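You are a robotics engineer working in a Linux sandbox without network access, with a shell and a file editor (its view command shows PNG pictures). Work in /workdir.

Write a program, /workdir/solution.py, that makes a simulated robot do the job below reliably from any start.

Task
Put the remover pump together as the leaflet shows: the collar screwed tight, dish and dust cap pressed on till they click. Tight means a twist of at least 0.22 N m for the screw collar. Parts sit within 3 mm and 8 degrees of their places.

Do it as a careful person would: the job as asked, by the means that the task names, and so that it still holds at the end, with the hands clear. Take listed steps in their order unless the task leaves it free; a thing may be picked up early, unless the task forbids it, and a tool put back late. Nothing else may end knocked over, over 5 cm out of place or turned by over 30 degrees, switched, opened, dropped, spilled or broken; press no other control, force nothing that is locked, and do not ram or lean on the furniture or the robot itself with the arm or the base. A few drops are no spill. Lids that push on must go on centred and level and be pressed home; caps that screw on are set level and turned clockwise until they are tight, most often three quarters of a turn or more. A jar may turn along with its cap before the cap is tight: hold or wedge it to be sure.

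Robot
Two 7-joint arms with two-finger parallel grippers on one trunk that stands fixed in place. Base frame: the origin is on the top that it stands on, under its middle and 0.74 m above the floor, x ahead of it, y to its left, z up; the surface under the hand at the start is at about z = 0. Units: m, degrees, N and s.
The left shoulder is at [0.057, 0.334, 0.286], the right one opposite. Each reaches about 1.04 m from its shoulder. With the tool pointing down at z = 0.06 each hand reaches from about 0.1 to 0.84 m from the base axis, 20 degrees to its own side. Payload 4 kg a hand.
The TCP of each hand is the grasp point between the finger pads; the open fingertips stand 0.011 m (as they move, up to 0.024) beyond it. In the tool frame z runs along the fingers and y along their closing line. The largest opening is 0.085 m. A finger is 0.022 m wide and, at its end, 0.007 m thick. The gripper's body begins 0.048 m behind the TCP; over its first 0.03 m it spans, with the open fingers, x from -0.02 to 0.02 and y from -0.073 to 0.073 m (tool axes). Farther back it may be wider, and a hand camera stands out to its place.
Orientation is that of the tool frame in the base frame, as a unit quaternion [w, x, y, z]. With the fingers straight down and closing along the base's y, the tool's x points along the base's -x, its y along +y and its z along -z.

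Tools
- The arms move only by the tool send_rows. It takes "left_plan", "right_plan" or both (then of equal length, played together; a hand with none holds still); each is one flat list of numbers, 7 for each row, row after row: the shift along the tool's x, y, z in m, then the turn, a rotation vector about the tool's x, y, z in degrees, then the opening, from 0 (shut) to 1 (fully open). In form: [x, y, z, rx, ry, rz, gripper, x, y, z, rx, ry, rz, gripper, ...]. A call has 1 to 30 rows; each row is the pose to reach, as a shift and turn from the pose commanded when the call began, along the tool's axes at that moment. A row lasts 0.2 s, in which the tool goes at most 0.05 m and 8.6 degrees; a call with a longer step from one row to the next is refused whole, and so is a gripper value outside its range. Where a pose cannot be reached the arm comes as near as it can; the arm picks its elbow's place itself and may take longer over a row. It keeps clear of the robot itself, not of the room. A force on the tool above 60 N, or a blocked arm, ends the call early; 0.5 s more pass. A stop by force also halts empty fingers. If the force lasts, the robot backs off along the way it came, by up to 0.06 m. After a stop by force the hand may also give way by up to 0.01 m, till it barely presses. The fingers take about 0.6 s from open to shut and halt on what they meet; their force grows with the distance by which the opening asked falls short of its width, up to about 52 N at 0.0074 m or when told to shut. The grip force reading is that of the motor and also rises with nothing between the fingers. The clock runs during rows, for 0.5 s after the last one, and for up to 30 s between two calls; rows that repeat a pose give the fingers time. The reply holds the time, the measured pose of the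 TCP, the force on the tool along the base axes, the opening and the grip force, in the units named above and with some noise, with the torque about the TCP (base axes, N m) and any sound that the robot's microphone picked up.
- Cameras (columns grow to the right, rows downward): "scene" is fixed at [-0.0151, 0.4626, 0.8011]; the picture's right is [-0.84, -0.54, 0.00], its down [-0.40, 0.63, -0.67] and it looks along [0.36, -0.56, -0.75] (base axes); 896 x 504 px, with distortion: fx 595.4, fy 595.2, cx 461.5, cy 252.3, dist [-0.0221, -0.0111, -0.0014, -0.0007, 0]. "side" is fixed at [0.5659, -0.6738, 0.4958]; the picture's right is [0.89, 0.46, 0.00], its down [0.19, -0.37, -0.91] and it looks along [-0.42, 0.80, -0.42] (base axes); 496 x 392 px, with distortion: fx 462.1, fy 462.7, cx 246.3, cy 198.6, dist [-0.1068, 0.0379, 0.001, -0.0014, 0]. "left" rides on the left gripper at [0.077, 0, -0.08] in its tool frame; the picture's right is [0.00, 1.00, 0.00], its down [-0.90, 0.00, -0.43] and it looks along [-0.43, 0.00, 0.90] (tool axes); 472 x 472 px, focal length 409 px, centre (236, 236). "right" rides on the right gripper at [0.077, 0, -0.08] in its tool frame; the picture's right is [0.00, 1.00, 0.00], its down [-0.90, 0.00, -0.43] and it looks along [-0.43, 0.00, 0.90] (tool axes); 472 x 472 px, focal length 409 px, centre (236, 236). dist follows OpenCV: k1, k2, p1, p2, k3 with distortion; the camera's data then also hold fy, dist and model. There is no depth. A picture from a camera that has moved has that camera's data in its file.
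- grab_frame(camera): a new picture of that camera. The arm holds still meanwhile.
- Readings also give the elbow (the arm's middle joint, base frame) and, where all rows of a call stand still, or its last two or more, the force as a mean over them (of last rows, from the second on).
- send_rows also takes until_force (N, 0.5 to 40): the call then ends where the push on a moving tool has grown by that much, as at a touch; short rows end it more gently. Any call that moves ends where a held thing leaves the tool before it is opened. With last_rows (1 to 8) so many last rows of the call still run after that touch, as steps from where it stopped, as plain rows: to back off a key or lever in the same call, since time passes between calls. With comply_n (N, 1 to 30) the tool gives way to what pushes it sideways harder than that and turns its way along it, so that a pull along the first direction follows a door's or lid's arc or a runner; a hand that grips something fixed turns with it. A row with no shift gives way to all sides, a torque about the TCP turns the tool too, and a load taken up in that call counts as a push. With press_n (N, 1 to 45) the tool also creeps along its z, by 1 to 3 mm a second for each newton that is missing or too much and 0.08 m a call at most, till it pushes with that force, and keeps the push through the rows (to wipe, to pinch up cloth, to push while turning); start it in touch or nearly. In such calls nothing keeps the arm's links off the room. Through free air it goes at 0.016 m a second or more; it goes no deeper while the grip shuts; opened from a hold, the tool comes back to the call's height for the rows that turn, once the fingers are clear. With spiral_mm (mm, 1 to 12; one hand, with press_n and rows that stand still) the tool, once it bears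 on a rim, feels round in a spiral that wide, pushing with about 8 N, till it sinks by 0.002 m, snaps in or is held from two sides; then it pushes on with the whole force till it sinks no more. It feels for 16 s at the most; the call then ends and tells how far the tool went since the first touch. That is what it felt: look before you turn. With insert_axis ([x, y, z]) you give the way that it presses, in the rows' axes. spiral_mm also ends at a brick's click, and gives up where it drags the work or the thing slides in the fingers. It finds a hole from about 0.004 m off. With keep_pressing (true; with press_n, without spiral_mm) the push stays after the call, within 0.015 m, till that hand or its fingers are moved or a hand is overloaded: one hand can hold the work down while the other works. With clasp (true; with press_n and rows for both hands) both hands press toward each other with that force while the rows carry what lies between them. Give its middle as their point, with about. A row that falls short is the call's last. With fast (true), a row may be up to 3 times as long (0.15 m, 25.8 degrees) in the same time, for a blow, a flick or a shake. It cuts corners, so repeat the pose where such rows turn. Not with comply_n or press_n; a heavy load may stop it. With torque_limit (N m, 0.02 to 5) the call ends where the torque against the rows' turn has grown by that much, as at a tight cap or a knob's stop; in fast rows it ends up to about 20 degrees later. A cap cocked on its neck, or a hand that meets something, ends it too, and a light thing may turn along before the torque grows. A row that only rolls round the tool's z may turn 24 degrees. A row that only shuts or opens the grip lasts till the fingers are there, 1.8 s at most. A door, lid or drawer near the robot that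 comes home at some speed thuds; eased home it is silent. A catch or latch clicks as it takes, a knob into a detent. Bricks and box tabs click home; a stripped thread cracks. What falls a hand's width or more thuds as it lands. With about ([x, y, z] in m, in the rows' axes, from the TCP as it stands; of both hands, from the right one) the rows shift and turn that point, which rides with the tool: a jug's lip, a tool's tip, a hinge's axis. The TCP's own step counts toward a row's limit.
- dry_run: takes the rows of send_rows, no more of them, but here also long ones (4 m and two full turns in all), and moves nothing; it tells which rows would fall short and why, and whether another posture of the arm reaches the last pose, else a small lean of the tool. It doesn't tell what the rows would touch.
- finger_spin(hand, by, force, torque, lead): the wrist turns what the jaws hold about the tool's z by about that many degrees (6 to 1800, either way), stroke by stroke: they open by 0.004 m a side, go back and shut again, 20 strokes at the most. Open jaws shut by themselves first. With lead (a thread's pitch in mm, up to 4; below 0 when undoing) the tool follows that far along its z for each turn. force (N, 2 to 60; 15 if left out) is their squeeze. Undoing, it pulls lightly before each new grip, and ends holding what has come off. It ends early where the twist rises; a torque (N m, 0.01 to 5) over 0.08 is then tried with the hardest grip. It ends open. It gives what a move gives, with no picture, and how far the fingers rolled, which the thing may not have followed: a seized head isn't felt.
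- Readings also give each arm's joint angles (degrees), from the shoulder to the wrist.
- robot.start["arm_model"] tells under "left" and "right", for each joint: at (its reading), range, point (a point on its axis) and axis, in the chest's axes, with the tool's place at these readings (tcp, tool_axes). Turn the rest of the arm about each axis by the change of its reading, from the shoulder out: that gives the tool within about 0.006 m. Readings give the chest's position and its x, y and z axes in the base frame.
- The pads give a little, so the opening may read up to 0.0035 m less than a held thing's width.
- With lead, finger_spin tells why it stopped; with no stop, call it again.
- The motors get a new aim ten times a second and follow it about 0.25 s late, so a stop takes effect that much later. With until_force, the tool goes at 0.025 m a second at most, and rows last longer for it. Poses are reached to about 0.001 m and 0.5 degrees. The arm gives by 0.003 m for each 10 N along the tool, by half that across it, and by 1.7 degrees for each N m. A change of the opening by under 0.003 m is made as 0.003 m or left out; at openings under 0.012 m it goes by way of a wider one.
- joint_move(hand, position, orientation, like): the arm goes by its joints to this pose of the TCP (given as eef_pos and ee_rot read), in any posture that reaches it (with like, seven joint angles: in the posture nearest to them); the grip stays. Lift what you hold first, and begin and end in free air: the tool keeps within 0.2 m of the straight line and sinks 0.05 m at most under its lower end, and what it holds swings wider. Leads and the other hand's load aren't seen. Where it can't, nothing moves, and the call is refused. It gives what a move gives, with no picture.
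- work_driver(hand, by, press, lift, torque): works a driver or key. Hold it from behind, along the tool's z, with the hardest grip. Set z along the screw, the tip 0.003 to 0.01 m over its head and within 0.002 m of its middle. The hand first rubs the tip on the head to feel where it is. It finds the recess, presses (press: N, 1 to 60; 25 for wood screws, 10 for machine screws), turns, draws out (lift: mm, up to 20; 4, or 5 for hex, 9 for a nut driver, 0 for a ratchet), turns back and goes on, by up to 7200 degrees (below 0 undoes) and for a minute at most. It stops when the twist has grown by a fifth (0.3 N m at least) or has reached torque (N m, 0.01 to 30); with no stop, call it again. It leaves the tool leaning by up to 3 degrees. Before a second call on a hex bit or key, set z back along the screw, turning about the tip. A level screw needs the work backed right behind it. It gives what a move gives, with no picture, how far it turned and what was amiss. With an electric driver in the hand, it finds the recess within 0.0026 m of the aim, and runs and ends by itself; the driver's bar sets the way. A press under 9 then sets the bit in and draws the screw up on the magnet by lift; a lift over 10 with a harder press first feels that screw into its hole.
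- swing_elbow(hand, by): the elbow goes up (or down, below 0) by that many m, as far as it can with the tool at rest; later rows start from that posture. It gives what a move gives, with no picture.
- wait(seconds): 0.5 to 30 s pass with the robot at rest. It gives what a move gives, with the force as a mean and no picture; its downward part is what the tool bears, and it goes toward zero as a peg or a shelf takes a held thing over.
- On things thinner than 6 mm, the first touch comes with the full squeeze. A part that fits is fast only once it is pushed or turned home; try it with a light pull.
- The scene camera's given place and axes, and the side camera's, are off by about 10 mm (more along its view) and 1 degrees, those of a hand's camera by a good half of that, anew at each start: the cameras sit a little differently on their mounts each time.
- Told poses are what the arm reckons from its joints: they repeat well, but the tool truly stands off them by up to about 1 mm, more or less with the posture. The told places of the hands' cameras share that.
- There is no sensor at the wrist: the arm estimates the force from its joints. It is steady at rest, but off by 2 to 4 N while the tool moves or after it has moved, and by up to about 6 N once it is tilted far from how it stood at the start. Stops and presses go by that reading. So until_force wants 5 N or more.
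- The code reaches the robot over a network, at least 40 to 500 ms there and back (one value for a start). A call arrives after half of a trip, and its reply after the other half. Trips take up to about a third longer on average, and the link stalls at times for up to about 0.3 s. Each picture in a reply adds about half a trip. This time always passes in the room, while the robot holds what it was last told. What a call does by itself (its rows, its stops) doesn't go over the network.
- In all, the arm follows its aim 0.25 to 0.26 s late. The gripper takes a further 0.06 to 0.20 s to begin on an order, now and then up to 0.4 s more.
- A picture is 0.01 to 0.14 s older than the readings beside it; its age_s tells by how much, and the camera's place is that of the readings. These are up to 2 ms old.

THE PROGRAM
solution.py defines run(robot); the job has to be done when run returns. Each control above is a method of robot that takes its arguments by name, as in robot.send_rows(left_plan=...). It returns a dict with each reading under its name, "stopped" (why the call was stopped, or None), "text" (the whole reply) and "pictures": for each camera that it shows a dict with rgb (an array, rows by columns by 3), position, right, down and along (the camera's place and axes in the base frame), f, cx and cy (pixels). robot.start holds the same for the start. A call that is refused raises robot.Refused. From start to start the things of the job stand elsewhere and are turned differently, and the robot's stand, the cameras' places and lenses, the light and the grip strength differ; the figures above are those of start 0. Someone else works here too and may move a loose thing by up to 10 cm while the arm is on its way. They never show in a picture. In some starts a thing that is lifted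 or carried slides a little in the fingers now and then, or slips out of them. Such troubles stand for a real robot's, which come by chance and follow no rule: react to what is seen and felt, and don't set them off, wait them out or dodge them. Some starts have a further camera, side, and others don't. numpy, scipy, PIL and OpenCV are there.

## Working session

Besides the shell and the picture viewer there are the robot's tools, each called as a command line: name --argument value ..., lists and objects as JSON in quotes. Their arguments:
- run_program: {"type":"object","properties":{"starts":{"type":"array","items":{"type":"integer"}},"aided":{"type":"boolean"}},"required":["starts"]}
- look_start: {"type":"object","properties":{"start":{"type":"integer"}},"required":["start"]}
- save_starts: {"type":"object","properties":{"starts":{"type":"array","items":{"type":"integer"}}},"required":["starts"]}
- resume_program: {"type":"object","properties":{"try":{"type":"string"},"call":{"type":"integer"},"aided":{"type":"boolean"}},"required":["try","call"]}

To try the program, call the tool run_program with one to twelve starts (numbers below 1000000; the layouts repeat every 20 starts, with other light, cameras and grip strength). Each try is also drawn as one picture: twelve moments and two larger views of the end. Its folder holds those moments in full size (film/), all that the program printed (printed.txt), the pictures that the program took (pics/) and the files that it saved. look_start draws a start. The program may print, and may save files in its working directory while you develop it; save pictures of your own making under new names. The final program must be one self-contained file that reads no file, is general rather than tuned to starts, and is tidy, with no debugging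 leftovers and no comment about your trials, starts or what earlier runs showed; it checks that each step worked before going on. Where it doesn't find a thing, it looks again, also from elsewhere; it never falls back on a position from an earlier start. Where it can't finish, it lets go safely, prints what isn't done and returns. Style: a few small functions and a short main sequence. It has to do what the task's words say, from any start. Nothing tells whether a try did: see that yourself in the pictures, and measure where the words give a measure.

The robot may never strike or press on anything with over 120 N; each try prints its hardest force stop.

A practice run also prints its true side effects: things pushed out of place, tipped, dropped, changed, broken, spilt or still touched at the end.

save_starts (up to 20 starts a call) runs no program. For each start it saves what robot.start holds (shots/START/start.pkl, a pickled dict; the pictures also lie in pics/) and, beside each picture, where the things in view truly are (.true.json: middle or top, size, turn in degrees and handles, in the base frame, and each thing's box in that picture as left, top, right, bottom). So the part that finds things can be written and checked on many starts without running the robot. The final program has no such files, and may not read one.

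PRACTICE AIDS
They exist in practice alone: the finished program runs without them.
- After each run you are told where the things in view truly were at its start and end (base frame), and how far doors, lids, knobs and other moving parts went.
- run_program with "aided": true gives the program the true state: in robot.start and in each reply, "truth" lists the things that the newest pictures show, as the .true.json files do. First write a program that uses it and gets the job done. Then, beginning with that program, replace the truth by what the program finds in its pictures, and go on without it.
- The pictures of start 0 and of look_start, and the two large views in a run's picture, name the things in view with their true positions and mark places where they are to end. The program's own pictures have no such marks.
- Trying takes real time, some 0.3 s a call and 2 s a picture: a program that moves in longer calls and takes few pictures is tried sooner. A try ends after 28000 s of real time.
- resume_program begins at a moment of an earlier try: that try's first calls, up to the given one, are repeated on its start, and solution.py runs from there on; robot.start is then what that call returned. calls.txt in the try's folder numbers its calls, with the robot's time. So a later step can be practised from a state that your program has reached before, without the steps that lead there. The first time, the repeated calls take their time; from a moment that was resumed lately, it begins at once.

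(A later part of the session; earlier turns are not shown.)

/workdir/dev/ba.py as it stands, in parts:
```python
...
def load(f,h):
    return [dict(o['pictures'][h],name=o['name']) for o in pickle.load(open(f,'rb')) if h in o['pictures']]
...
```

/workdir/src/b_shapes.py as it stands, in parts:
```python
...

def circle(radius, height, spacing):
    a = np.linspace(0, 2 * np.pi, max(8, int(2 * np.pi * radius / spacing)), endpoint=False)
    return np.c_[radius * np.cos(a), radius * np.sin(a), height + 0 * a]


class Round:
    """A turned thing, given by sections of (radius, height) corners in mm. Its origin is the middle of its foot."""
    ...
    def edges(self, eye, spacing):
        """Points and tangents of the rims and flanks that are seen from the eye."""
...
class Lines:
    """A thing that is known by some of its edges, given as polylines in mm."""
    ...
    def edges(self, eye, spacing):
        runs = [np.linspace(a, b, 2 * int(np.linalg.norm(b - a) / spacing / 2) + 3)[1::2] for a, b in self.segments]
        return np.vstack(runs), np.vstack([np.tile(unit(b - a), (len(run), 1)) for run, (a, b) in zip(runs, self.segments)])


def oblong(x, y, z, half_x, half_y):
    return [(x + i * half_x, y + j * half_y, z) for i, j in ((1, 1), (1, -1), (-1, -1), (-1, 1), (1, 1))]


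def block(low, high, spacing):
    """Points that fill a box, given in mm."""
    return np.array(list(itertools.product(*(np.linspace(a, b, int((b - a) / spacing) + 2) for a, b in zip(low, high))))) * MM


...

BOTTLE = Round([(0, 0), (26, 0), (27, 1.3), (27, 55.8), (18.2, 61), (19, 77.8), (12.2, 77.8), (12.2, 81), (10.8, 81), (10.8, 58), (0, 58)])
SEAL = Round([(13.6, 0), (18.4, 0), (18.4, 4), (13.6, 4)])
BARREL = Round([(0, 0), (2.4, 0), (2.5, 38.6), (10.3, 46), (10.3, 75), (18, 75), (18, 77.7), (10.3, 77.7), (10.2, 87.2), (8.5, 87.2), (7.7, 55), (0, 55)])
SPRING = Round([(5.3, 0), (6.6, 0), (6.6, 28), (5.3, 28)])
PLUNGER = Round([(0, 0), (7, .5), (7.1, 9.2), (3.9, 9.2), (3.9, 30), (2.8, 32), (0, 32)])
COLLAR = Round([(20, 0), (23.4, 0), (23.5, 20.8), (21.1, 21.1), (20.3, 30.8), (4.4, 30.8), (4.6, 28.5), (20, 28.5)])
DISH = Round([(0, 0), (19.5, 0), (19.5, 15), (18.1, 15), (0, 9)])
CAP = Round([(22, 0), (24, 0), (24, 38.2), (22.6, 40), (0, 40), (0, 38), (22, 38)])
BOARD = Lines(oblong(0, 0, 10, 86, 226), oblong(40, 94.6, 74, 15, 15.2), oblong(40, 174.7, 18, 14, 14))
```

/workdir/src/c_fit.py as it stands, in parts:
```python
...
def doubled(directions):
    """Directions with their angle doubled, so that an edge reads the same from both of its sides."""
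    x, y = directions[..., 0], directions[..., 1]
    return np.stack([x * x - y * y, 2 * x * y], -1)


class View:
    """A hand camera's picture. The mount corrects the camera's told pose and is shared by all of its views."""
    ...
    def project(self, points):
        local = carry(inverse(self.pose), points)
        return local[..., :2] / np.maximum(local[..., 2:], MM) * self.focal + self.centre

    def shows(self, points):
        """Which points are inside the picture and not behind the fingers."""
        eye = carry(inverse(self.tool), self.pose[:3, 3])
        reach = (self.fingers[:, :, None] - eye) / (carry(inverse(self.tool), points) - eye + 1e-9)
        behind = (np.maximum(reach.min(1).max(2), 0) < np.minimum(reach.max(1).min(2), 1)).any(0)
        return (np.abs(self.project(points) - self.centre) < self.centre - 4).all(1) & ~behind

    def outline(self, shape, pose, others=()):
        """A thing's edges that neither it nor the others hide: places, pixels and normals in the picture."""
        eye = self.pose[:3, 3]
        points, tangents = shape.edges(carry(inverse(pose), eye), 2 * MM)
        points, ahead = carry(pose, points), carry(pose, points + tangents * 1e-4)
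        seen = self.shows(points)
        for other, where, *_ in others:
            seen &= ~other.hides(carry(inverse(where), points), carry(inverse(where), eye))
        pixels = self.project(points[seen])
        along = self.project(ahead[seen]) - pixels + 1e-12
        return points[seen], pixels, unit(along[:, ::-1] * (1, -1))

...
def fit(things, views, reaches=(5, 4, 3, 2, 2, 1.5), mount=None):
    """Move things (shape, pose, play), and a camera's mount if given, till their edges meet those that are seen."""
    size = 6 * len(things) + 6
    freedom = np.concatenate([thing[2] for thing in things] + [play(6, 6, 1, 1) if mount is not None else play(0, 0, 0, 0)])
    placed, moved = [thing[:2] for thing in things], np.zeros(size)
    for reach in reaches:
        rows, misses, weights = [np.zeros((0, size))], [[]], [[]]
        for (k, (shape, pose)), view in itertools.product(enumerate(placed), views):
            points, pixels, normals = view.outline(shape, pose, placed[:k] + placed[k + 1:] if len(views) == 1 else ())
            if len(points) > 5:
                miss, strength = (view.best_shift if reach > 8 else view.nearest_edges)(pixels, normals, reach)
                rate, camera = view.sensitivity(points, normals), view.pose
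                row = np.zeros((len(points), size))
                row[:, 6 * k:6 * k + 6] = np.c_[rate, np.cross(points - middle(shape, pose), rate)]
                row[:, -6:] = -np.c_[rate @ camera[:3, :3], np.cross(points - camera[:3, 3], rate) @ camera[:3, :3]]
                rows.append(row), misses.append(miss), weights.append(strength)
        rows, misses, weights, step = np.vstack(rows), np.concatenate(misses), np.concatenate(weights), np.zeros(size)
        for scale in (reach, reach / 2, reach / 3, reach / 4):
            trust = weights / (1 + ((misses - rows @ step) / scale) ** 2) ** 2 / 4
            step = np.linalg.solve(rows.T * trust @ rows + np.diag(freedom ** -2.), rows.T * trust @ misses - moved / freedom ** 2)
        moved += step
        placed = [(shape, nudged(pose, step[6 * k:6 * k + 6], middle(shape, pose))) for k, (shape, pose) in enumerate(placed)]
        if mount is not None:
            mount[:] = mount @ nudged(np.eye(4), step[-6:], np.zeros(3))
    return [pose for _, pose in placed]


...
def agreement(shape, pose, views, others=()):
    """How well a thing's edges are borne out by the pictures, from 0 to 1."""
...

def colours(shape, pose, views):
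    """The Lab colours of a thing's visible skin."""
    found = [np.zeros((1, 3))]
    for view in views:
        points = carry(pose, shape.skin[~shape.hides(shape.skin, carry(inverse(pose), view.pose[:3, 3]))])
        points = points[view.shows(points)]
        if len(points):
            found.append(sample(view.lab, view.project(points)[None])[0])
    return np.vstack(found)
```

View /workdir/v/a.png

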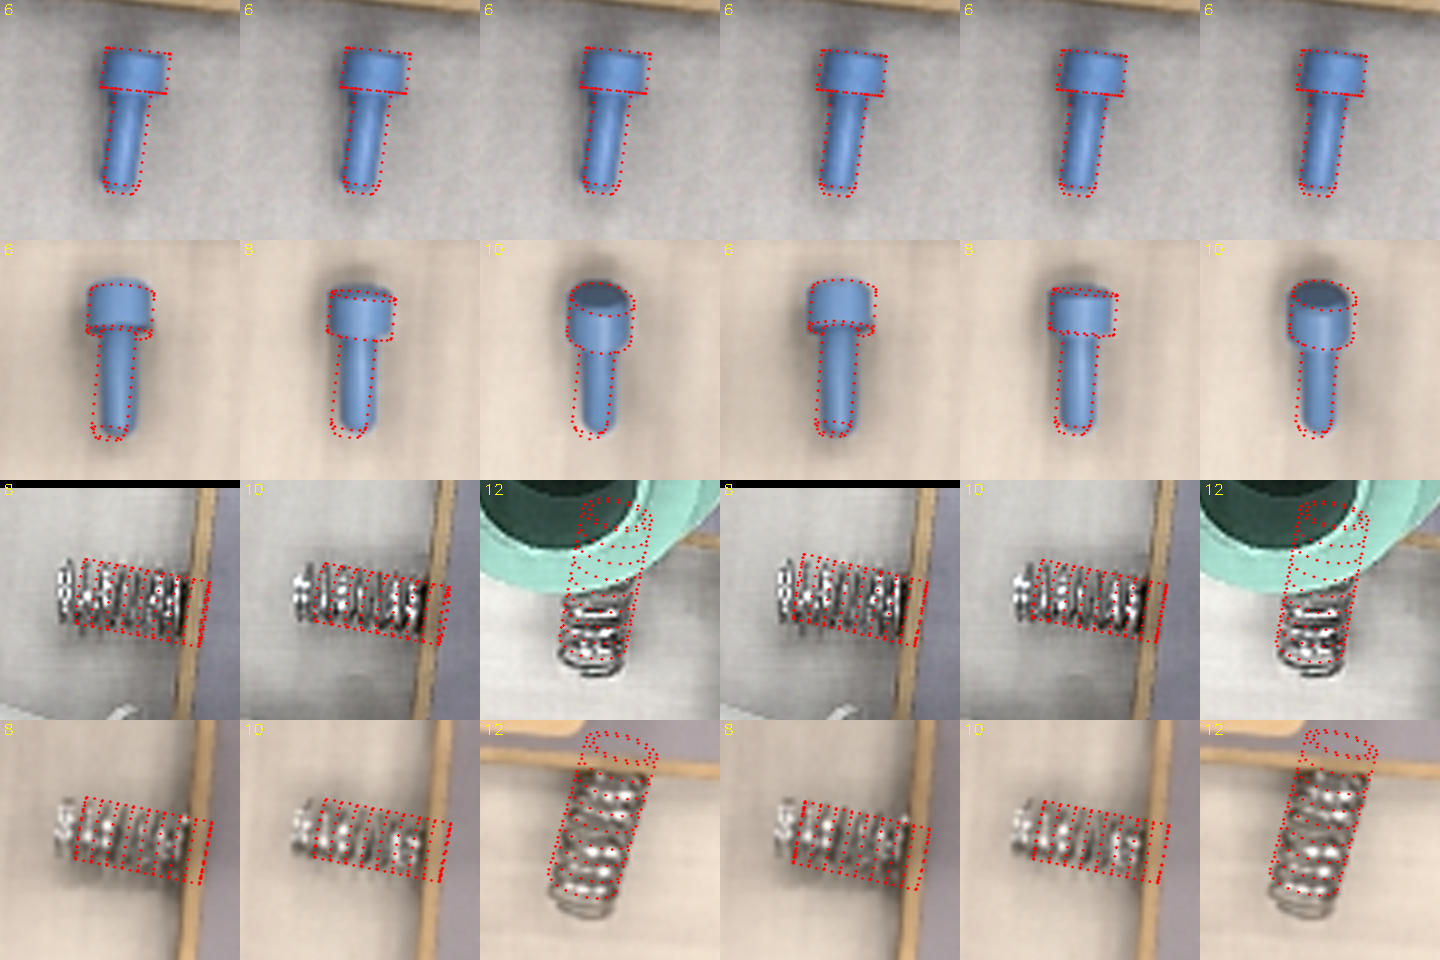

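```bash
cd /workdir && for r in 015 020 021; do echo == $r; grep -v picture runs/${r}_start0/trace.txt | sed "s/'stops so far[^']*'//; s/\"stopped in row \([0-9]*\)[^\"]*\"/STOP\1/" | cut -c1-170 | head -48; done
```

```text
== 015
1 l t=40.5 p=[312.2 1.2 150.0] F=[-0.5 0.3 -0.9] M=[0.01 -0.01 0.01] w=16.3/0.0   q=[33 27 -26 105 15 50 15]
2 l t=41.9 p=[312.3 1.2 149.8] F=[-0.1 1.0 0.3] M=[-0.09 0.02 0.01] w=28.5/0.0   q=[32 28 -26 105 15 50 16]
3 l t=42.7 p=[326.3 1.3 120.6] F=[-0.7 -0.2 1.1] M=[0.17 -0.17 0.14] w=28.5/0.0   q=[32 31 -25 105 17 46 16]
5 l t=45.5 p=[326.3 1.1 116.1] F=[-1.7 -0.7 8.4] M=[0.24 -0.2 0.18] w=28.5/0.2 {'press_n': 8}  q=[33 32 -25 106 17 45 16]
## truth seal ([0.326, 0.002, 0.091], -78.0, 1, [0.037, 0.037, 0.004])
## truth bottle ([0.326, 0.001, 0.051], -83.0, 0, [0.054, 0.054, 0.081])
7 l t=46.5 p=[325.4 1.6 118.6] F=[-1.2 1.0 -1.3] M=[-0.08 -0.12 0.11] w=28.5/0.0   q=[34 31 -24 106 17 46 15]
## truth seal ([0.326, 0.002, 0.091], -78.0, 1, [0.037, 0.037, 0.004])
## truth bottle ([0.326, 0.001, 0.051], -83.0, 0, [0.054, 0.054, 0.081])
9 l t=49.2 p=[326.2 0.4 114.9] F=[-3.4 4.5 26.7] M=[-0.01 0.08 0.04] w=28.9/2.2 {'press_n': 25}  q=[34 32 -24 106 18 45 14]
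## truth seal ([0.326, 0.0, 0.09], -78.0, 0, [0.037, 0.037, 0.004])
## truth bottle ([0.326, 0.0, 0.05], -83.0, 0, [0.054, 0.054, 0.081])
11 l t=50.1 p=[325.9 0.7 115.0] F=[-0.3 0.0 10.6] M=[-0.07 -0.11 0.06] w=28.5/1.0   q=[34 32 -24 106 18 45 14]
## truth seal ([0.326, 0.001, 0.09], -78.0, 0, [0.037, 0.037, 0.004])
## truth bottle ([0.326, 0.001, 0.05], -83.0, 0, [0.054, 0.054, 0.081])
13 l t=67.1 p=[325.4 -0.1 115.5] F=[0.5 1.7 7.8] M=[0.44 0.03 -0.22] w=28.9/2.4 {'press_n': 15 'spiral_mm': 2} ['the left tool went since the first touch: [-0.0006 -0.000
## truth seal ([0.325, -0.001, 0.09], -77.0, 1, [0.037, 0.037, 0.004])
## truth bottle ([0.326, 0.0, 0.051], -82.0, 1, [0.054, 0.054, 0.081])
15 l t=68.0 p=[324.7 1.0 117.3] F=[-0.2 0.2 0.0] M=[0.25 -0.05 -0.05] w=28.5/0.0   q=[33 31 -25 106 17 45 16]
## truth seal ([0.326, 0.001, 0.09], -78.0, 0, [0.037, 0.037, 0.004])
## truth bottle ([0.326, 0.0, 0.051], -82.0, 0, [0.054, 0.054, 0.081])
== 020
1 l t=333.6 p=[335.9 -18.1 119.1] F=[-6.2 8.6 44.9] M=[0.94 0.2 -0.03] w=40.7/49.7 {'press_n': 44}  q=[21 40 -48 101 37 54 71]
2 l t=335.0 p=[337.3 -19.6 119.0] F=[-2.4 6.0 42.4] M=[0.62 0.14 0.05] w=40.3/49.9 {'press_n': 44}  q=[20 41 -49 101 38 55 78]
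3 l t=336.2 p=[337.2 -21.5 119.2] F=[-3.1 3.1 42.5] M=[0.66 0.24 0.28] w=40.3/49.8 {'press_n': 44}  q=[19 42 -51 101 40 56 85]
4 l t=337.4 p=[336.7 -21.9 119.2] F=[-3.1 3.3 42.5] M=[0.75 0.25 0.22] w=40.3/50.2 {'press_n': 44}  q=[18 43 -54 101 42 56 92]
5 l t=338.6 p=[336.5 -21.9 119.1] F=[-2.9 3.3 44.7] M=[0.51 0.21 0.5] w=40.3/50.1 {'press_n': 44}  q=[17 44 -56 101 44 57 99]
6 l t=339.8 p=[336.8 -22.2 119.1] F=[-3.1 1.2 42.9] M=[0.71 -0.04 0.57] w=40.3/50.0 {'press_n': 44}  q=[16 45 -58 101 45 58 107]
## collar [0.337, -0.022, 0.092] 25.0 bottle [0.337, -0.022, 0.05] -139.0 0 rel 164.0
8 l t=341.9 p=[336.7 -22.4 119.1] F=[-0.3 -1.4 1.1] M=[0.39 -0.07 0.01] w=60.7/0.1   q=[16 45 -58 101 45 59 107]
9 l t=343.1 p=[335.4 -17.6 157.8] F=[0.7 -1.9 0.4] M=[0.69 0.1 0.0] w=60.3/0.1   q=[14 42 -61 99 41 64 111]
10 l t=346.5 p=[257.0 -2.2 188.1] F=[1.7 -1.1 -1.5] M=[0.36 0.3 0.06] w=60.7/0.1   q=[32 22 -36 107 16 55 13]
11 l t=347.7 p=[257.2 -1.5 77.6] F=[-0.1 -0.8 1.7] M=[0.3 0.11 0.06] w=60.3/0.0   q=[39 34 -28 115 26 37 5]
## dish [257.5   -1.59  10.5 ] [ 0.  -0.  57.3]
13 l t=348.8 p=[256.5 -2.3 68.9] F=[0.3 0.1 2.3] M=[0.25 -0.05 -0.02] w=60.7/0.5  [ 'stopped in row 1 (left hand): the force on the tool passed its limit at 60 N (the rea
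14 l t=350.4 p=[256.5 -2.3 67.9] F=[0.0 -0.8 1.2] M=[0.29 0.02 -0.06] w=30.7/0.1  [] q=[40 34 -27 116 27 35 3]
## held [-0.71 -0.51 57.41] [  0.    -0.49 -57.3 ]
15 l t=351.8 p=[256.1 -2.1 218.3] F=[-0.1 -0.4 -0.5] M=[0.09 0.13 -0.09] w=30.7/0.0  [] q=[31 19 -37 104 14 59 16]
16 l t=353.1 p=[336.6 -23.7 204.5] F=[0.4 -1.1 0.7] M=[0.25 -0.03 -0.05] w=30.7/0.1  [] q=[29 28 -33 94 17 62 21]
## truth dish ([0.258, -0.002, 0.018], 13.0, 0, [0.039, 0.039, 0.015])
## held [-0.89 -0.49 57.26] [ -0.06  -0.44 -57.3 ]
## bottle [336.5  -22.57  10.5 ] [ 0.  -0.  57.3]
18 l t=354.1 p=[335.4 -23.5 188.7] F=[0.6 0.5 0.2] M=[0.05 0.13 0.14] w=30.7/0.0  [] q=[29 29 -33 95 18 60 21]
19 l t=357.9 p=[336.0 -23.8 157.0] F=[-0.9 -1.0 2.5] M=[0.23 -0.23 0.13] w=30.7/0.1 {'until_force': 5} [] q=[30 32 -32 98 20 55 19]
## truth dish ([0.258, -0.002, 0.018], 13.0, 0, [0.039, 0.039, 0.015])
## truth plunger ([0.337, -0.023, 0.11], -141.0, 0, [0.014, 0.014, 0.032])
## truth bottle ([0.337, -0.023, 0.051], -139.0, 0, [0.054, 0.054, 0.081])
21 l t=360.2 p=[335.9 -23.8 141.3] F=[0.0 0.2 2.6] M=[0.19 0.0 0.05] w=30.7/0.0 {'press_n': 10} [] q=[31 33 -31 99 21 53 18]
## truth dish ([0.258, -0.002, 0.018], 13.0, 0, [0.039, 0.039, 0.015])
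## truth plunger ([0.337, -0.023, 0.11], -141.0, 0, [0.014, 0.014, 0.032])
23 l t=362.6 p=[335.9 -23.6 130.1] F=[-2.8 1.9 16.1] M=[0.36 0.18 0.05] w=30.7/1.3 {'press_n': 17} [] q=[31 34 -30 100 22 51 18]
## truth dish ([0.258, -0.002, 0.018], 13.0, 0, [0.039, 0.039, 0.015])
## truth plunger ([0.337, -0.024, 0.11], -141.0, 0, [0.014, 0.014, 0.032])
25 l t=364.9 p=[336.2 -24.0 130.0] F=[-2.6 3.1 24.5] M=[0.37 0.26 0.05] w=31.1/2.8 {'press_n': 24} [] q=[31 34 -30 100 22 51 18]
## truth dish ([0.258, -0.002, 0.018], 13.0, 0, [0.039, 0.039, 0.015])
## truth plunger ([0.338, -0.024, 0.11], -141.0, 0, [0.014, 0.014, 0.032])
27 l t=367.6 p=[336.1 -23.9 130.3] F=[0.3 -1.2 0.5] M=[0.35 0.03 -0.03] w=59.6/0.3  [] q=[31 34 -30 100 22 51 18]
28 l t=368.6 p=[336.7 -23.1 170.1] F=[0.0 0.0 0.8] M=[0.24 0.0 -0.21] w=59.6/0.1  [] q=[30 31 -32 97 19 57 20]
## truth dish ([0.258, -0.002, 0.018], 13.0, 0, [0.039, 0.039, 0.015])
## truth plunger ([0.338, -0.024, 0.11], -141.0, 0, [0.014, 0.014, 0.032])
## truth bottle ([0.338, -0.024, 0.051], -139.0, 0, [0.054, 0.054, 0.081])
30 l t=370.3 p=[336.5 -23.3 169.6] F=[-0.1 -0.2 0.6] M=[0.26 -0.02 -0.21] w=11.8/0.0  [] q=[30 31 -32 97 19 57 20]
31 l t=373.3 p=[336.3 -23.4 131.1] F=[0.7 -1.3 3.0] M=[0.23 0.22 0.05] w=11.8/0.1 {'until_force': 6} [ STOP12] q=[31 34 -30 100 21 51 18]
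32 l t=375.5 p=[336.7 -24.2 130.8] F=[-3.0 3.8 28.2] M=[0.39 0.31 0.04] w=11.8/0.9 {'press_n': 30} [] q=[31 34 -30 100 22 51 18]
## truth dish ([0.258, -0.002, 0.018], 13.0, 0, [0.039, 0.039, 0.015])
## truth plunger ([0.338, -0.025, 0.11], -141.0, 0, [0.014, 0.014, 0.032])
34 l t=377.8 p=[337.3 -24.8 130.7] F=[-5.0 7.0 45.9] M=[0.47 0.44 0.03] w=12.6/2.2 {'press_n': 45} [] q=[31 34 -30 100 22 51 18]
## truth dish ([0.258, -0.002, 0.018], 13.0, 0, [0.039, 0.039, 0.015])
## truth plunger ([0.339, -0.026, 0.11], -141.0, 0, [0.014, 0.014, 0.032])
36 l t=378.9 p=[336.8 -23.9 169.2] F=[-0.4 -0.2 -0.6] M=[0.27 -0.02 0.05] w=11.8/0.0  [] q=[30 31 -32 97 19 57 20]
== 021
1 l t=347.7 p=[270.4 -4.8 182.4] F=[1.6 -1.0 1.3] M=[0.39 0.31 0.04] w=60.3/0.0   q=[40 21 -22 106 10 53 -26]
2 l t=349.1 p=[257.1 -2.6 187.4] F=[1.6 -2.1 0.0] M=[0.38 0.16 -0.01] w=60.3/0.1   q=[47 19 -15 107 6 53 -56]
3 l t=350.3 p=[257.0 -2.4 77.7] F=[0.2 -1.9 0.0] M=[0.42 0.07 -0.01] w=60.7/0.0   q=[50 31 -12 115 11 34 -60]
## dish [257.18  -0.78  10.5 ] [-0.   0.  57.3]
5 l t=351.3 p=[258.4 -2.1 39.9] F=[-0.1 0.3 5.5] M=[-0.14 -0.34 -0.18] w=60.7/0.0   q=[52 35 -9 117 13 26 -62]
6 l t=353.4 p=[258.4 -1.6 40.0] F=[0.0 -0.6 5.3] M=[-0.04 -0.31 -0.35] w=38.9/46.0   q=[52 35 -9 117 13 26 -62]
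## held [-1.77 -0.67 29.48] [  0.82   0.16 -57.29]
7 l t=354.8 p=[257.9 -0.1 188.2] F=[-0.2 -0.1 0.3] M=[0.11 0.01 0.1] w=38.9/45.5   q=[47 19 -15 107 6 53 -55]
8 l t=355.8 p=[338.8 -23.1 175.1] F=[-1.6 -0.6 1.6] M=[0.09 -0.34 0.22] w=38.9/46.2   q=[41 27 -14 97 8 55 -49]
## truth dish ([0.337, -0.023, 0.153], 13.0, 0, [0.039, 0.039, 0.015])
## held [-1.91  0.09 29.84] [  0.77   0.11 -57.29]
## bottle [337.06 -22.56  10.5 ] [ 0.   0.  57.3]
10 l t=356.8 p=[339.2 -22.7 161.6] F=[-0.6 -0.5 1.7] M=[0.24 -0.18 0.14] w=38.9/46.1   q=[41 28 -14 98 9 53 -50]
11 l t=359.3 p=[339.2 -23.0 148.8] F=[-0.7 -0.5 2.2] M=[0.21 -0.1 0.16] w=38.9/46.1 {'until_force': 5} [STOP9] q=[42 29 -14 99 9 51 -50]
## truth dish ([0.338, -0.023, 0.127], 13.0, 1, [0.039, 0.039, 0.015])
## truth plunger None
## truth bottle ([0.337, -0.023, 0.051], -140.0, 0, [0.054, 0.054, 0.081])
13 l t=361.6 p=[339.5 -23.5 148.3] F=[-0.4 0.0 10.0] M=[0.17 0.01 0.16] w=38.9/46.1 {'press_n': 10}  q=[42 29 -14 99 9 51 -50]
## truth dish ([0.338, -0.023, 0.126], 13.0, 0, [0.039, 0.039, 0.015])
## truth plunger None
15 l t=363.9 p=[339.9 -24.1 147.1] F=[-2.6 2.1 18.2] M=[0.21 -0.04 0.26] w=38.9/45.7 {'press_n': 17} ['heard: snap'] q=[42 29 -14 99 9 51 -50]
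## truth dish ([0.338, -0.024, 0.125], 13.0, 0, [0.039, 0.039, 0.015])
## truth plunger None
17 l t=366.3 p=[340.2 -24.5 146.9] F=[-2.8 2.5 23.4] M=[0.23 -0.03 0.25] w=38.9/46.0 {'press_n': 24}  q=[42 29 -14 99 9 50 -50]
## truth dish ([0.339, -0.024, 0.125], 13.0, 1, [0.039, 0.039, 0.015])
## truth plunger None
19 l t=368.8 p=[340.1 -24.3 147.5] F=[0.1 0.0 0.5] M=[0.09 0.04 0.21] w=59.6/0.1   q=[42 29 -14 99 9 50 -50]
20 l t=369.9 p=[338.4 -22.3 184.9] F=[-0.8 -0.6 -0.1] M=[0.11 -0.14 0.01] w=59.6/0.0   q=[41 26 -14 97 8 56 -49]
## truth dish ([0.338, -0.024, 0.125], 14.0, 0, [0.039, 0.039, 0.015])
## truth plunger None
## truth bottle ([0.338, -0.023, 0.051], -140.0, 0, [0.054, 0.054, 0.081])
22 l t=371.9 p=[338.4 -22.4 184.6] F=[-0.8 -0.5 -0.2] M=[0.11 -0.14 0.01] w=0.0/39.8   q=[41 26 -14 97 8 56 -49]
23 l t=374.6 p=[339.1 -22.4 151.9] F=[1.2 -0.7 2.0] M=[0.17 0.27 -0.02] w=0.0/42.1 {'until_force': 6} [STOP10] q=[42 29 -14 99 9 51 -50]
24 l t=376.8 p=[339.6 -25.5 150.5] F=[-4.6 1.7 29.0] M=[0.24 0.08 0.01] w=0.0/42.1 {'press_n': 30}  q=[42 29 -14 99 9 50 -50]
## truth dish ([0.338, -0.026, 0.124], 13.0, 5, [0.039, 0.039, 0.015])
## truth plunger None
26 l t=379.1 p=[339.5 -27.6 149.9] F=[-7.7 4.3 44.1] M=[0.12 0.13 0.04] w=0.0/41.0 {'press_n': 45}  q=[42 29 -14 100 9 50 -50]
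## truth dish ([0.338, -0.028, 0.124], 13.0, 10, [0.039, 0.039, 0.015])
## truth plunger None
28 l t=380.2 p=[339.9 -23.7 186.0] F=[-0.5 -0.6 -0.1] M=[0.11 -0.09 -0.08] w=0.0/40.3   q=[41 26 -14 96 8 57 -49]
## truth dish ([0.339, -0.024, 0.125], 13.0, 0, [0.039, 0.039, 0.015])
## truth plunger None
## truth bottle ([0.339, -0.024, 0.051], -140.0, 0, [0.054, 0.054, 0.081])
30 l t=384.6 p=[310.1 -108.1 202.9] F=[-0.6 0.5 0.2] M=[0.19 0.01 -0.14] w=68.1/0.1   q=[32 40 -49 81 30 72 65]
31 l t=385.8 p=[309.6 -107.2 93.3] F=[0.0 -1.1 1.4] M=[0.4 -0.01 -0.01] w=68.1/0.0   q=[35 48 -43 90 37 57 60]
## cap [ 309.07 -108.16   10.5 ] [ 0.  -0.  57.3]
33 l t=386.7 p=[307.7 -108.0 54.2] F=[0.9 -0.8 1.4] M=[0.24 0.06 0.01] w=68.1/0.1   q=[36 51 -41 92 39 52 57]
34 l t=388.9 p=[308.2 -108.1 54.0] F=[-0.5 -0.5 -0.2] M=[0.23 -0.07 -0.01] w=48.1/50.4   q=[36 51 -41 92 40 51 57]
```

```bash
cd /workdir && cat > src/a_geometry.py <<'EOF'
"""Puts the remover pump together: seal, barrel, spring, plunger, screw collar, dish and dust cap.

Things are found and measured by fitting models of their edges to the hand cameras' pictures. Each part is taken
from above, handed over first if it lies on its side, lined up with the bottle by sight and lowered by feel.
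"""
import itertools
from collections import namedtuple

import cv2
import numpy as np
from scipy.spatial.transform import Rotation

MM = 0.001
X, Y, Z = np.eye(3)


class Mishap(Exception):
    """Something did not go as planned, and the step is worth another try."""


# ---------------------------------------------------------------- poses (4 x 4 matrices)

def unit(v):
    return np.asarray(v, float) / np.linalg.norm(v, axis=-1, keepdims=True)


def frame(place=(0, 0, 0), axes=np.eye(3)):
    pose = np.eye(4)
    pose[:3, :3], pose[:3, 3] = axes, place
    return pose


def turn(vector):
    """The pose that turns by a rotation vector in degrees."""
    return frame(axes=Rotation.from_rotvec(vector, degrees=True).as_matrix())


def turn_of(pose):
    return Rotation.from_matrix(pose[:3, :3]).as_rotvec(degrees=True)


def inverse(pose):
    return frame(-pose[:3, 3] @ pose[:3, :3], pose[:3, :3].T)


def carry(pose, points):
    return np.asarray(points) @ pose[:3, :3].T + pose[:3, 3]


def angle(a, b):
    return np.degrees(np.arccos(np.clip(unit(a) @ unit(b), -1, 1)))


def swing(a, b):
    """The shortest turn that takes direction a to direction b."""
    normal = np.cross(a, b)
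    return turn(angle(a, b) * unit(normal if np.linalg.norm(normal) > 1e-9 else np.cross(a, [.6, .7, .1])))


def upright(pose, place):
    """The pose at another place, with its z swung up by the shortest way."""
    return frame(place) @ swing(pose[:3, 2], Z) @ frame(axes=pose[:3, :3])


def downward(place, yaw=0, tilt=(0, 0, 0)):
    """A tool pose with the fingers pointing down, then turned by a yaw and tilted by a rotation vector."""
    return frame(place) @ turn(tilt) @ turn(Z * yaw) @ turn(Y * 180)
EOF
python3 - <<'EOF'
s=open('/workdir/src/b_shapes.py').read()
s=s.replace('''def circle(radius''','''def circle(radius''')
a=s.index('BOTTLE = ')
s=s[:a]+'''BOTTLE = Round([(0, 0), (26, 0), (27, 1.3), (27, 55.8), (18.2, 61), (19, 77.8), (12.2, 77.8), (12.2, 81), (10.8, 81),
                (10.8, 58), (0, 58)])
SEAL = Round([(13.6, 0), (18.4, 0), (18.4, 4), (13.6, 4)])
BARREL = Round([(0, 0), (2.4, 0), (2.5, 38.6), (10.3, 46), (10.3, 75), (18, 75), (18, 77.7), (10.3, 77.7), (10.2, 87.2),
                (8.5, 87.2), (7.7, 55), (0, 55)])
SPRING = Round([(5.3, 0), *((6.6, height) for height in np.linspace(0, 28, 9)), (5.3, 28)])
PLUNGER = Round([(0, 0), (7, .5), (7.1, 9.2), (3.9, 9.2), (3.9, 30), (2.8, 32), (0, 32)])
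COLLAR = Round([(20, 0), (23.4, 0), (23.5, 20.8), (21.1, 21.1), (20.3, 30.8), (4.4, 30.8), (4.6, 28.5), (20, 28.5)])
DISH = Round([(0, 0), (19.5, 0), (19.5, 15), (18.1, 15), (0, 9)])
CAP = Round([(22, 0), (24, 0), (24, 38.2), (22.6, 40), (0, 40), (0, 38), (22, 38)])

# The work board with its holders and the seal's bar, about its middle; the leaflet, about the middle of its lower edge.
BOARD = Lines(oblong(0, 0, 10, 86, 226), oblong(40, 94.6, 74, 15, 15.2), oblong(40, 174.7, 18, 14, 14))
BOARD_LEVELS = (((0, 0), (90, 230), 10), ((-40, 90), (7, 22), 18))
BOARD_SOLID = np.vstack([block((25, 79, 10), (55, 110, 74), 5), block((26, 161, 10), (54, 189, 18), 5),
                         Lines(oblong(0, 0, 5, 90, 230)).edges(None, 4 * MM)[0]])
LEAFLET = Lines([(65, -210, 113), (0, -210, 0), (0, 210, 0), (65, 210, 113)],
                *([(3, y, 5), (65, y, 113)] for y in (-123, -41, 41, 123)))
LEAFLET_SOLID = carry(turn(Y * 30), block((0, -220, 0), (0, 220, 306), 8))
'''
s=s.replace('''    return np.array(list(itertools.product(*(np.linspace(a, b, int((b - a) / spacing) + 2) for a, b in zip(low, high))))) * MM''','''    steps = [np.linspace(a, b, int(np.ceil((b - a) / spacing)) + 1) for a, b in zip(low, high)]
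    return np.array(list(itertools.product(*steps))) * MM''')
open('/workdir/src/b_shapes.py','w').write(s)

s=open('/workdir/src/c_fit.py').read()
s=s.replace('''        pixels = self.project(points[seen])
''','''        seen &= np.abs((unit(points - eye) * unit(ahead - points)).sum(1)) < .8
        pixels = self.project(points[seen])
''')
s=s.replace("placed[:k] + placed[k + 1:] if len(views) == 1 else ()","placed[:k] + placed[k + 1:]")
s=s.replace("for other, where, *_ in others:","for other, where in others:")
a=s.index('def colours')
s=s[:a].rstrip()+'\n'
open('/workdir/src/c_fit.py','w').write(s)
EOF
cat > src/d_search.py <<'EOF'


# ---------------------------------------------------------------- searching the table

def plain(view):
    return np.ones(view.lab.shape[:2])


def green(view):
    return view.tint[..., 1] < -7


def pink(view):
    return view.tint[..., 1] > 15


def dark(view):
    return view.tint[..., 0] < -1.4 * view.lab[..., 0]


def blue(view):
    """Small blue patches."""
    mask = np.uint8(view.tint[..., 2] < -14)
    return mask > cv2.dilate(cv2.erode(mask, np.ones((21, 21))), np.ones((45, 45)))


class Chart:
    """The edges near a colour that several views from above agree on, as maps of the table at each height."""
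    CELL, CORNER, SIZE, BORDER = 2 * MM, np.array([.07, -.5]), np.array([270, 500]), 130
    PLACES = CORNER + np.moveaxis(np.indices(SIZE), 0, -1) * CELL

    def __init__(self, views, colour=plain, blur=1.3):
        self.views, self.levels, self.fields = views, {}, []
        for view in views:
            size = view.lab.shape[1::-1]
            pixels = np.mgrid[2:size[0]:4, 2:size[1]:4].T
            rays = np.dstack([(pixels - view.centre) / view.focal, np.ones(pixels.shape[:2])])
            clear = cv2.resize(np.float32(view.shows(carry(view.pose, rays.reshape(-1, 3)))).reshape(rays.shape[:2]), size)
            near = cv2.dilate(np.float32(colour(view)), np.ones((5, 5)))
            grain = cv2.GaussianBlur(view.grain * near[..., None], (0, 0), blur) * clear[..., None]
            c, s = doubled(unit(view.pose[:2, 0]))
            self.fields.append(np.float32(np.dstack([grain @ [c, s], grain @ [s, -c], clear])))

    def level(self, k):
        """Two maps of edge direction, 4 k mm above the table."""
        if k not in self.levels:
            cells = np.array([[1, 1], [3, 1], [3, 3], [1, 3]]) * self.SIZE / 4
            corners, total = np.c_[self.CORNER + cells * self.CELL, np.full(4, 4 * k * MM)], 0
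            for view, field in zip(self.views, self.fields):
                warp = cv2.getPerspectiveTransform(np.float32(view.project(corners)), np.float32(cells[:, ::-1]))
                total = total + cv2.warpPerspective(field, warp, self.SIZE[::-1].tolist())
            self.levels[k] = [np.pad(total[..., c] / (total[..., 2] + .5), self.BORDER) for c in (0, 1)]
        return self.levels[k]

    def shifted(self, layer, point):
        """What a bordered map holds under a point of a thing, for each place of that thing."""
        i, j = round(point[0] / self.CELL) + self.BORDER, round(point[1] / self.CELL) + self.BORDER
        return layer[i:i + self.SIZE[0], j:j + self.SIZE[1]]

    def relief(self, floor, points):
        """A bordered map of the heights that a thing could rest on."""
        heights, cells = np.float32(floor(self.PLACES)), np.int32((points[:, :2] - self.CORNER) / self.CELL + .5)
        inside = ((cells >= 0) & (cells < self.SIZE)).all(1)
        np.maximum.at(heights, tuple(cells[inside].T), points[inside, 2])
        return np.pad(cv2.erode(cv2.dilate(heights, np.ones((5, 5))), np.ones((7, 7))), self.BORDER)

    def score(self, shape, rest, relief):
        """How well a thing that rests this way matches at each place; zero where it would float or sink in."""
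        points, tangents = shape.edges(carry(inverse(rest), Z * .4), 3 * MM)
        weights, score = -doubled(tangents @ rest[:3, :3].T), np.zeros(self.SIZE, np.float32)
        for point, pair in zip(carry(rest, points), weights / (np.linalg.norm(weights, axis=1).sum() + 5)):
            for layer, weight in zip(self.level(round(point[2] / 4 / MM)), pair):
                cv2.scaleAdd(self.shifted(layer, point), weight, score, score)
        if relief is None:
            return score
        skin = carry(rest, shape.skin)
        low = skin[np.argsort(skin[:, 2])[:len(skin) // 2]]
        lift = np.max([self.shifted(relief, point) - float(point[2]) for point in low[::len(low) // 24]], 0)
        return score * (np.abs(lift) < 4 * MM)

    def candidates(self, shape, rests, relief=None):
        """Poses of a thing at different places, the likeliest first."""
        best, which = np.zeros(self.SIZE, np.float32), np.zeros(self.SIZE, int)
        for k, rest in enumerate(rests):
            score = self.score(shape, rest, relief)
            which[score > best], best = k, np.maximum(best, score)
        peaks = sorted(zip(*np.nonzero((best == cv2.dilate(best, np.ones((7, 7)))) & (best > 0))), key=lambda cell: -best[cell])
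        return (frame([*self.PLACES[cell], 0]) @ rests[which[cell]] for cell in peaks)


def resting(shape, tilts, floors=(0, .01)):
    """Poses of a thing about the origin, at each tilt in all directions, with its lowest point on each floor."""
    poses = []
    for tilt in tilts:
        lever = shape.height / 2 * np.sin(np.radians(tilt)) + shape.radius * (.2 if 0 < tilt < 180 else 0)
        for bearing in np.linspace(0, 360, int(8 * np.sqrt(lever / MM)) + 1, endpoint=False):
            pose = turn(Z * bearing) @ turn(Y * tilt) @ frame(-Z * shape.height / 2)
            poses += [frame(Z * (floor - carry(pose, shape.skin)[:, 2].min())) @ pose for floor in floors]
    return poses


def distinctness(shape, pose, views, others):
    """A thing's agreement, less what a pattern that runs on to both sides of it would give as well."""
    def beside(way):
        return min(agreement(shape, pose @ frame(sign * 2.5 * shape.radius * way), views, others) for sign in (1, -1))
    return agreement(shape, pose, views, others) - max(0, beside(Y), beside(X if abs(pose[2, 2]) > .7 else Z))
EOF
cat > src/e_hand.py <<'EOF'


# ---------------------------------------------------------------- the hands

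FULL_WIDTH = 0.085
GIVE = 0.3 * MM       # how far the arm yields along the tool for each newton
SPLAY = 0.06 * MM     # and how far that moves the tool away from its shoulder


class Hand:
    """One arm. Its aim is the pose last commanded; held is the pose of its load in the tool frame."""

    def __init__(self, robot, name):
        self.robot, self.name, self.readings, self.side = robot, name, dict(robot.start), 1 if name == "left" else -1
        self.shoulder, self.rest = np.array([.057, self.side * .334, .286]), downward([.3, self.side * .62, .34], self.side * 160)
        self.aim, self.opening, self.mount = self.pose, FULL_WIDTH, np.eye(4)
        self.load = self.held = self.grip = None
        self.snapped = False

    def reading(self, key):
        return np.array(self.readings[f"{self.name}_{key}"])

    @property
    def pose(self):
        return frame(self.reading("eef_pos"), Rotation.from_quat(np.roll(self.reading("ee_rot"), -1)).as_matrix())

    @property
    def width(self):
        return float(self.reading("grip_width"))

    def look(self):
        return View(self.robot.grab_frame(camera=self.name)["pictures"][self.name], self.mount, self.pose, self.width)

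    def wrist(self, pose):
        """From the shoulder to the wrist."""
        return carry(pose, -.31 * Z) - self.shoulder

    def posture(self, pose):
        """A pose's tilt, its yaw within the wrist's range, and how far that is wound from the middle of the range."""
        tilt, wrist = swing(-Z, pose[:3, 2]), self.wrist(pose)
        centre = np.degrees(np.arctan2(wrist[1], wrist[0])) + self.side * 145
        wound = (turn_of(inverse(tilt) @ pose @ turn(Y * 180))[2] - centre + 180) % 360 - 180
        return turn_of(tilt), centre + wound, wound

    def strain(self, pose):
        """A cost that rises as a pose nears the arm's limits, or is a long turn away."""
        span, (_, yaw, wound) = np.linalg.norm(self.wrist(pose)), self.posture(pose)
        excess = np.array([(.36 - span) / .04, (span - .62) / .025, (abs(wound) - 100) / 14])
        return (np.maximum(excess, 0) ** 2).sum() + abs(yaw - self.posture(self.aim)[1]) / 300

    def path(self, goals, stride, sweep):
        """Poses on straight lines through the goals, turning the way that the wrist allows."""
        marks, poses = [np.hstack([pose[:3, 3], *self.posture(pose)[:2]]) for pose in (self.aim, *goals)], []
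        for start, end in zip(marks, marks[1:]):
            way = end - start
            count = max(np.linalg.norm(way[:3]) / stride, (np.linalg.norm(way[3:6]) + abs(way[6])) / sweep)
            poses += [downward(s[:3], s[6], s[3:6]) for s in np.linspace(start, end, int(np.ceil(count)) + 1)[1:]]
        return poses or [goals[-1]]

    def plan(self, poses):
        """The rows that lead through the poses."""
        rows, last = [], np.zeros(3)
        for step in inverse(self.aim) @ np.array(poses):
            vector = turn_of(step)
            last = vector - 360 * unit(vector) if np.linalg.norm(vector - last) > 200 else vector
            rows += [*step[:3, 3], *last, self.opening / FULL_WIDTH]
        return {self.name + "_plan": [float(number) for number in rows]}

    def reaches(self, *goals):
        return "would fall short" not in self.robot.dry_run(**self.plan(self.path(goals, .2, 40)))["text"]

    def send(self, poses, **options):
        """One call of rows. Tells whether it ran to its end, and keeps the aim in step with the measured pose."""
        self.readings = self.robot.send_rows(**self.plan(poses), **options)
        self.snapped |= "snap" in self.readings["text"] or "click" in self.readings["text"]
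        miss = inverse(poses[-1]) @ self.pose
        arrived = not self.readings["stopped"] and np.linalg.norm(miss[:3, 3]) < 4 * MM and np.linalg.norm(turn_of(miss)) < 3
        self.aim = poses[-1] @ frame(.3 * miss[:3, 3]) @ turn(.3 * turn_of(miss)) if arrived else self.pose
        return arrived

    def move(self, *goals, stride=.04, **options):
        poses = self.path(goals, stride, 8.2)
        arrived = all(self.send(poses[k:k + 20], **options) for k in range(0, len(poses), 20))
        if self.load and self.width < self.opening + 1.5 * MM:
            self.load.pose = None
            self.load = None
            raise Mishap("a part slipped out of the fingers")
        return arrived

    def go(self, *goals, **options):
        if not self.move(*goals, **options):
            raise Mishap("the arm was stopped on its way")

    def set_jaws(self, opening):
        self.opening = min(max(opening, 0), FULL_WIDTH)
        self.send([self.aim] * 4)

    def roll(self, by, step, **options):
        """Turn about the tool's z, clockwise seen from above."""
        return self.send([self.aim @ turn(Z * a) for a in np.linspace(0, by, int(abs(by) / step) + 2)[1:]], **options)

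    def press(self, force):
        """Build up a push along the tool, drawing in against the arm's splay."""
        inward = -unit(self.wrist(self.aim) * (1, 1, 0)) * SPLAY * max(force - self.reading("force")[2], 0)
        self.send([frame(inward * min(k / 4, 1)) @ self.aim for k in range(1, 10)], press_n=force)

    def ease(self):
        """Take a push off again."""
        force = 0 if self.readings["stopped"] else max(self.reading("force")[2] - 3, 0)
        outward = unit(self.wrist(self.aim) * (1, 1, 0)) * SPLAY
        self.send([frame((outward + Z * GIVE) * force * k / 2) @ self.aim for k in (1, 2)])
        self.aim = self.pose

    def unfold(self):
        """From any start, rise and go by the joints to the resting place, in the posture that all else starts from."""
        self.send([frame(Z * .04 * k) @ self.aim for k in (1, 2)])
        self.readings = self.robot.joint_move(
            hand=self.name, position=self.rest[:3, 3].tolist(), like=[-50, 8, 0, 100, 0, 70, 70],
            orientation=np.roll(Rotation.from_matrix(self.rest[:3, :3]).as_quat(), 1).tolist())
        self.aim = self.pose
EOF
python3 - <<'EOF'
exec(open('/workdir/dev/lib.py').read())
import pickle
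L=pickle.load(open('/workdir/runs/016_start0/log.pkl','rb'))
for o in L:
    h=list(o['pictures'])[0]; p=o['pictures'][h]; s=o['state']; tool=frame(s[h+'_eef_pos'],Rotation.from_quat(np.roll(s[h+'_ee_rot'],-1)).as_matrix())
    print(h,carry(inverse(tool),p['position'])*1e3,p['age_s'],[k for k in o if k not in('pictures','truth','state','name')])
EOF
```

```text
right [ 78.09  -0.1  -78.74] 0.095 ['stopped', 'text', 'taken']
right [ 77.73  -0.32 -78.77] 0.101 ['stopped', 'text', 'taken']
right [ 77.67  -0.09 -78.33] 0.113 ['stopped', 'text', 'taken']
right [ 78.15  -0.29 -79.02] 0.111 ['stopped', 'text', 'taken']
right [ 77.87  -0.22 -79.17] 0.099 ['stopped', 'text', 'taken']
right [ 77.78  -0.21 -78.48] 0.103 ['stopped', 'text', 'taken']
right [ 77.73  -0.06 -78.43] 0.106 ['stopped', 'text', 'taken']
left [ 75.25   2.07 -78.83] 0.091 ['stopped', 'text', 'taken']
left [ 75.55   2.45 -78.61] 0.117 ['stopped', 'text', 'taken']
left [ 75.28   1.84 -78.37] 0.111 ['stopped', 'text', 'taken']
left [ 75.11   1.94 -77.87] 0.092 ['stopped', 'text', 'taken']
left [ 75.58   1.76 -78.44] 0.099 ['stopped', 'text', 'taken']
left [ 75.43   2.24 -78.74] 0.105 ['stopped', 'text', 'taken']
left [ 75.11   1.77 -78.71] 0.111 ['stopped', 'text', 'taken']
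left [ 75.24   1.86 -78.32] 0.098 ['stopped', 'text', 'taken']
```

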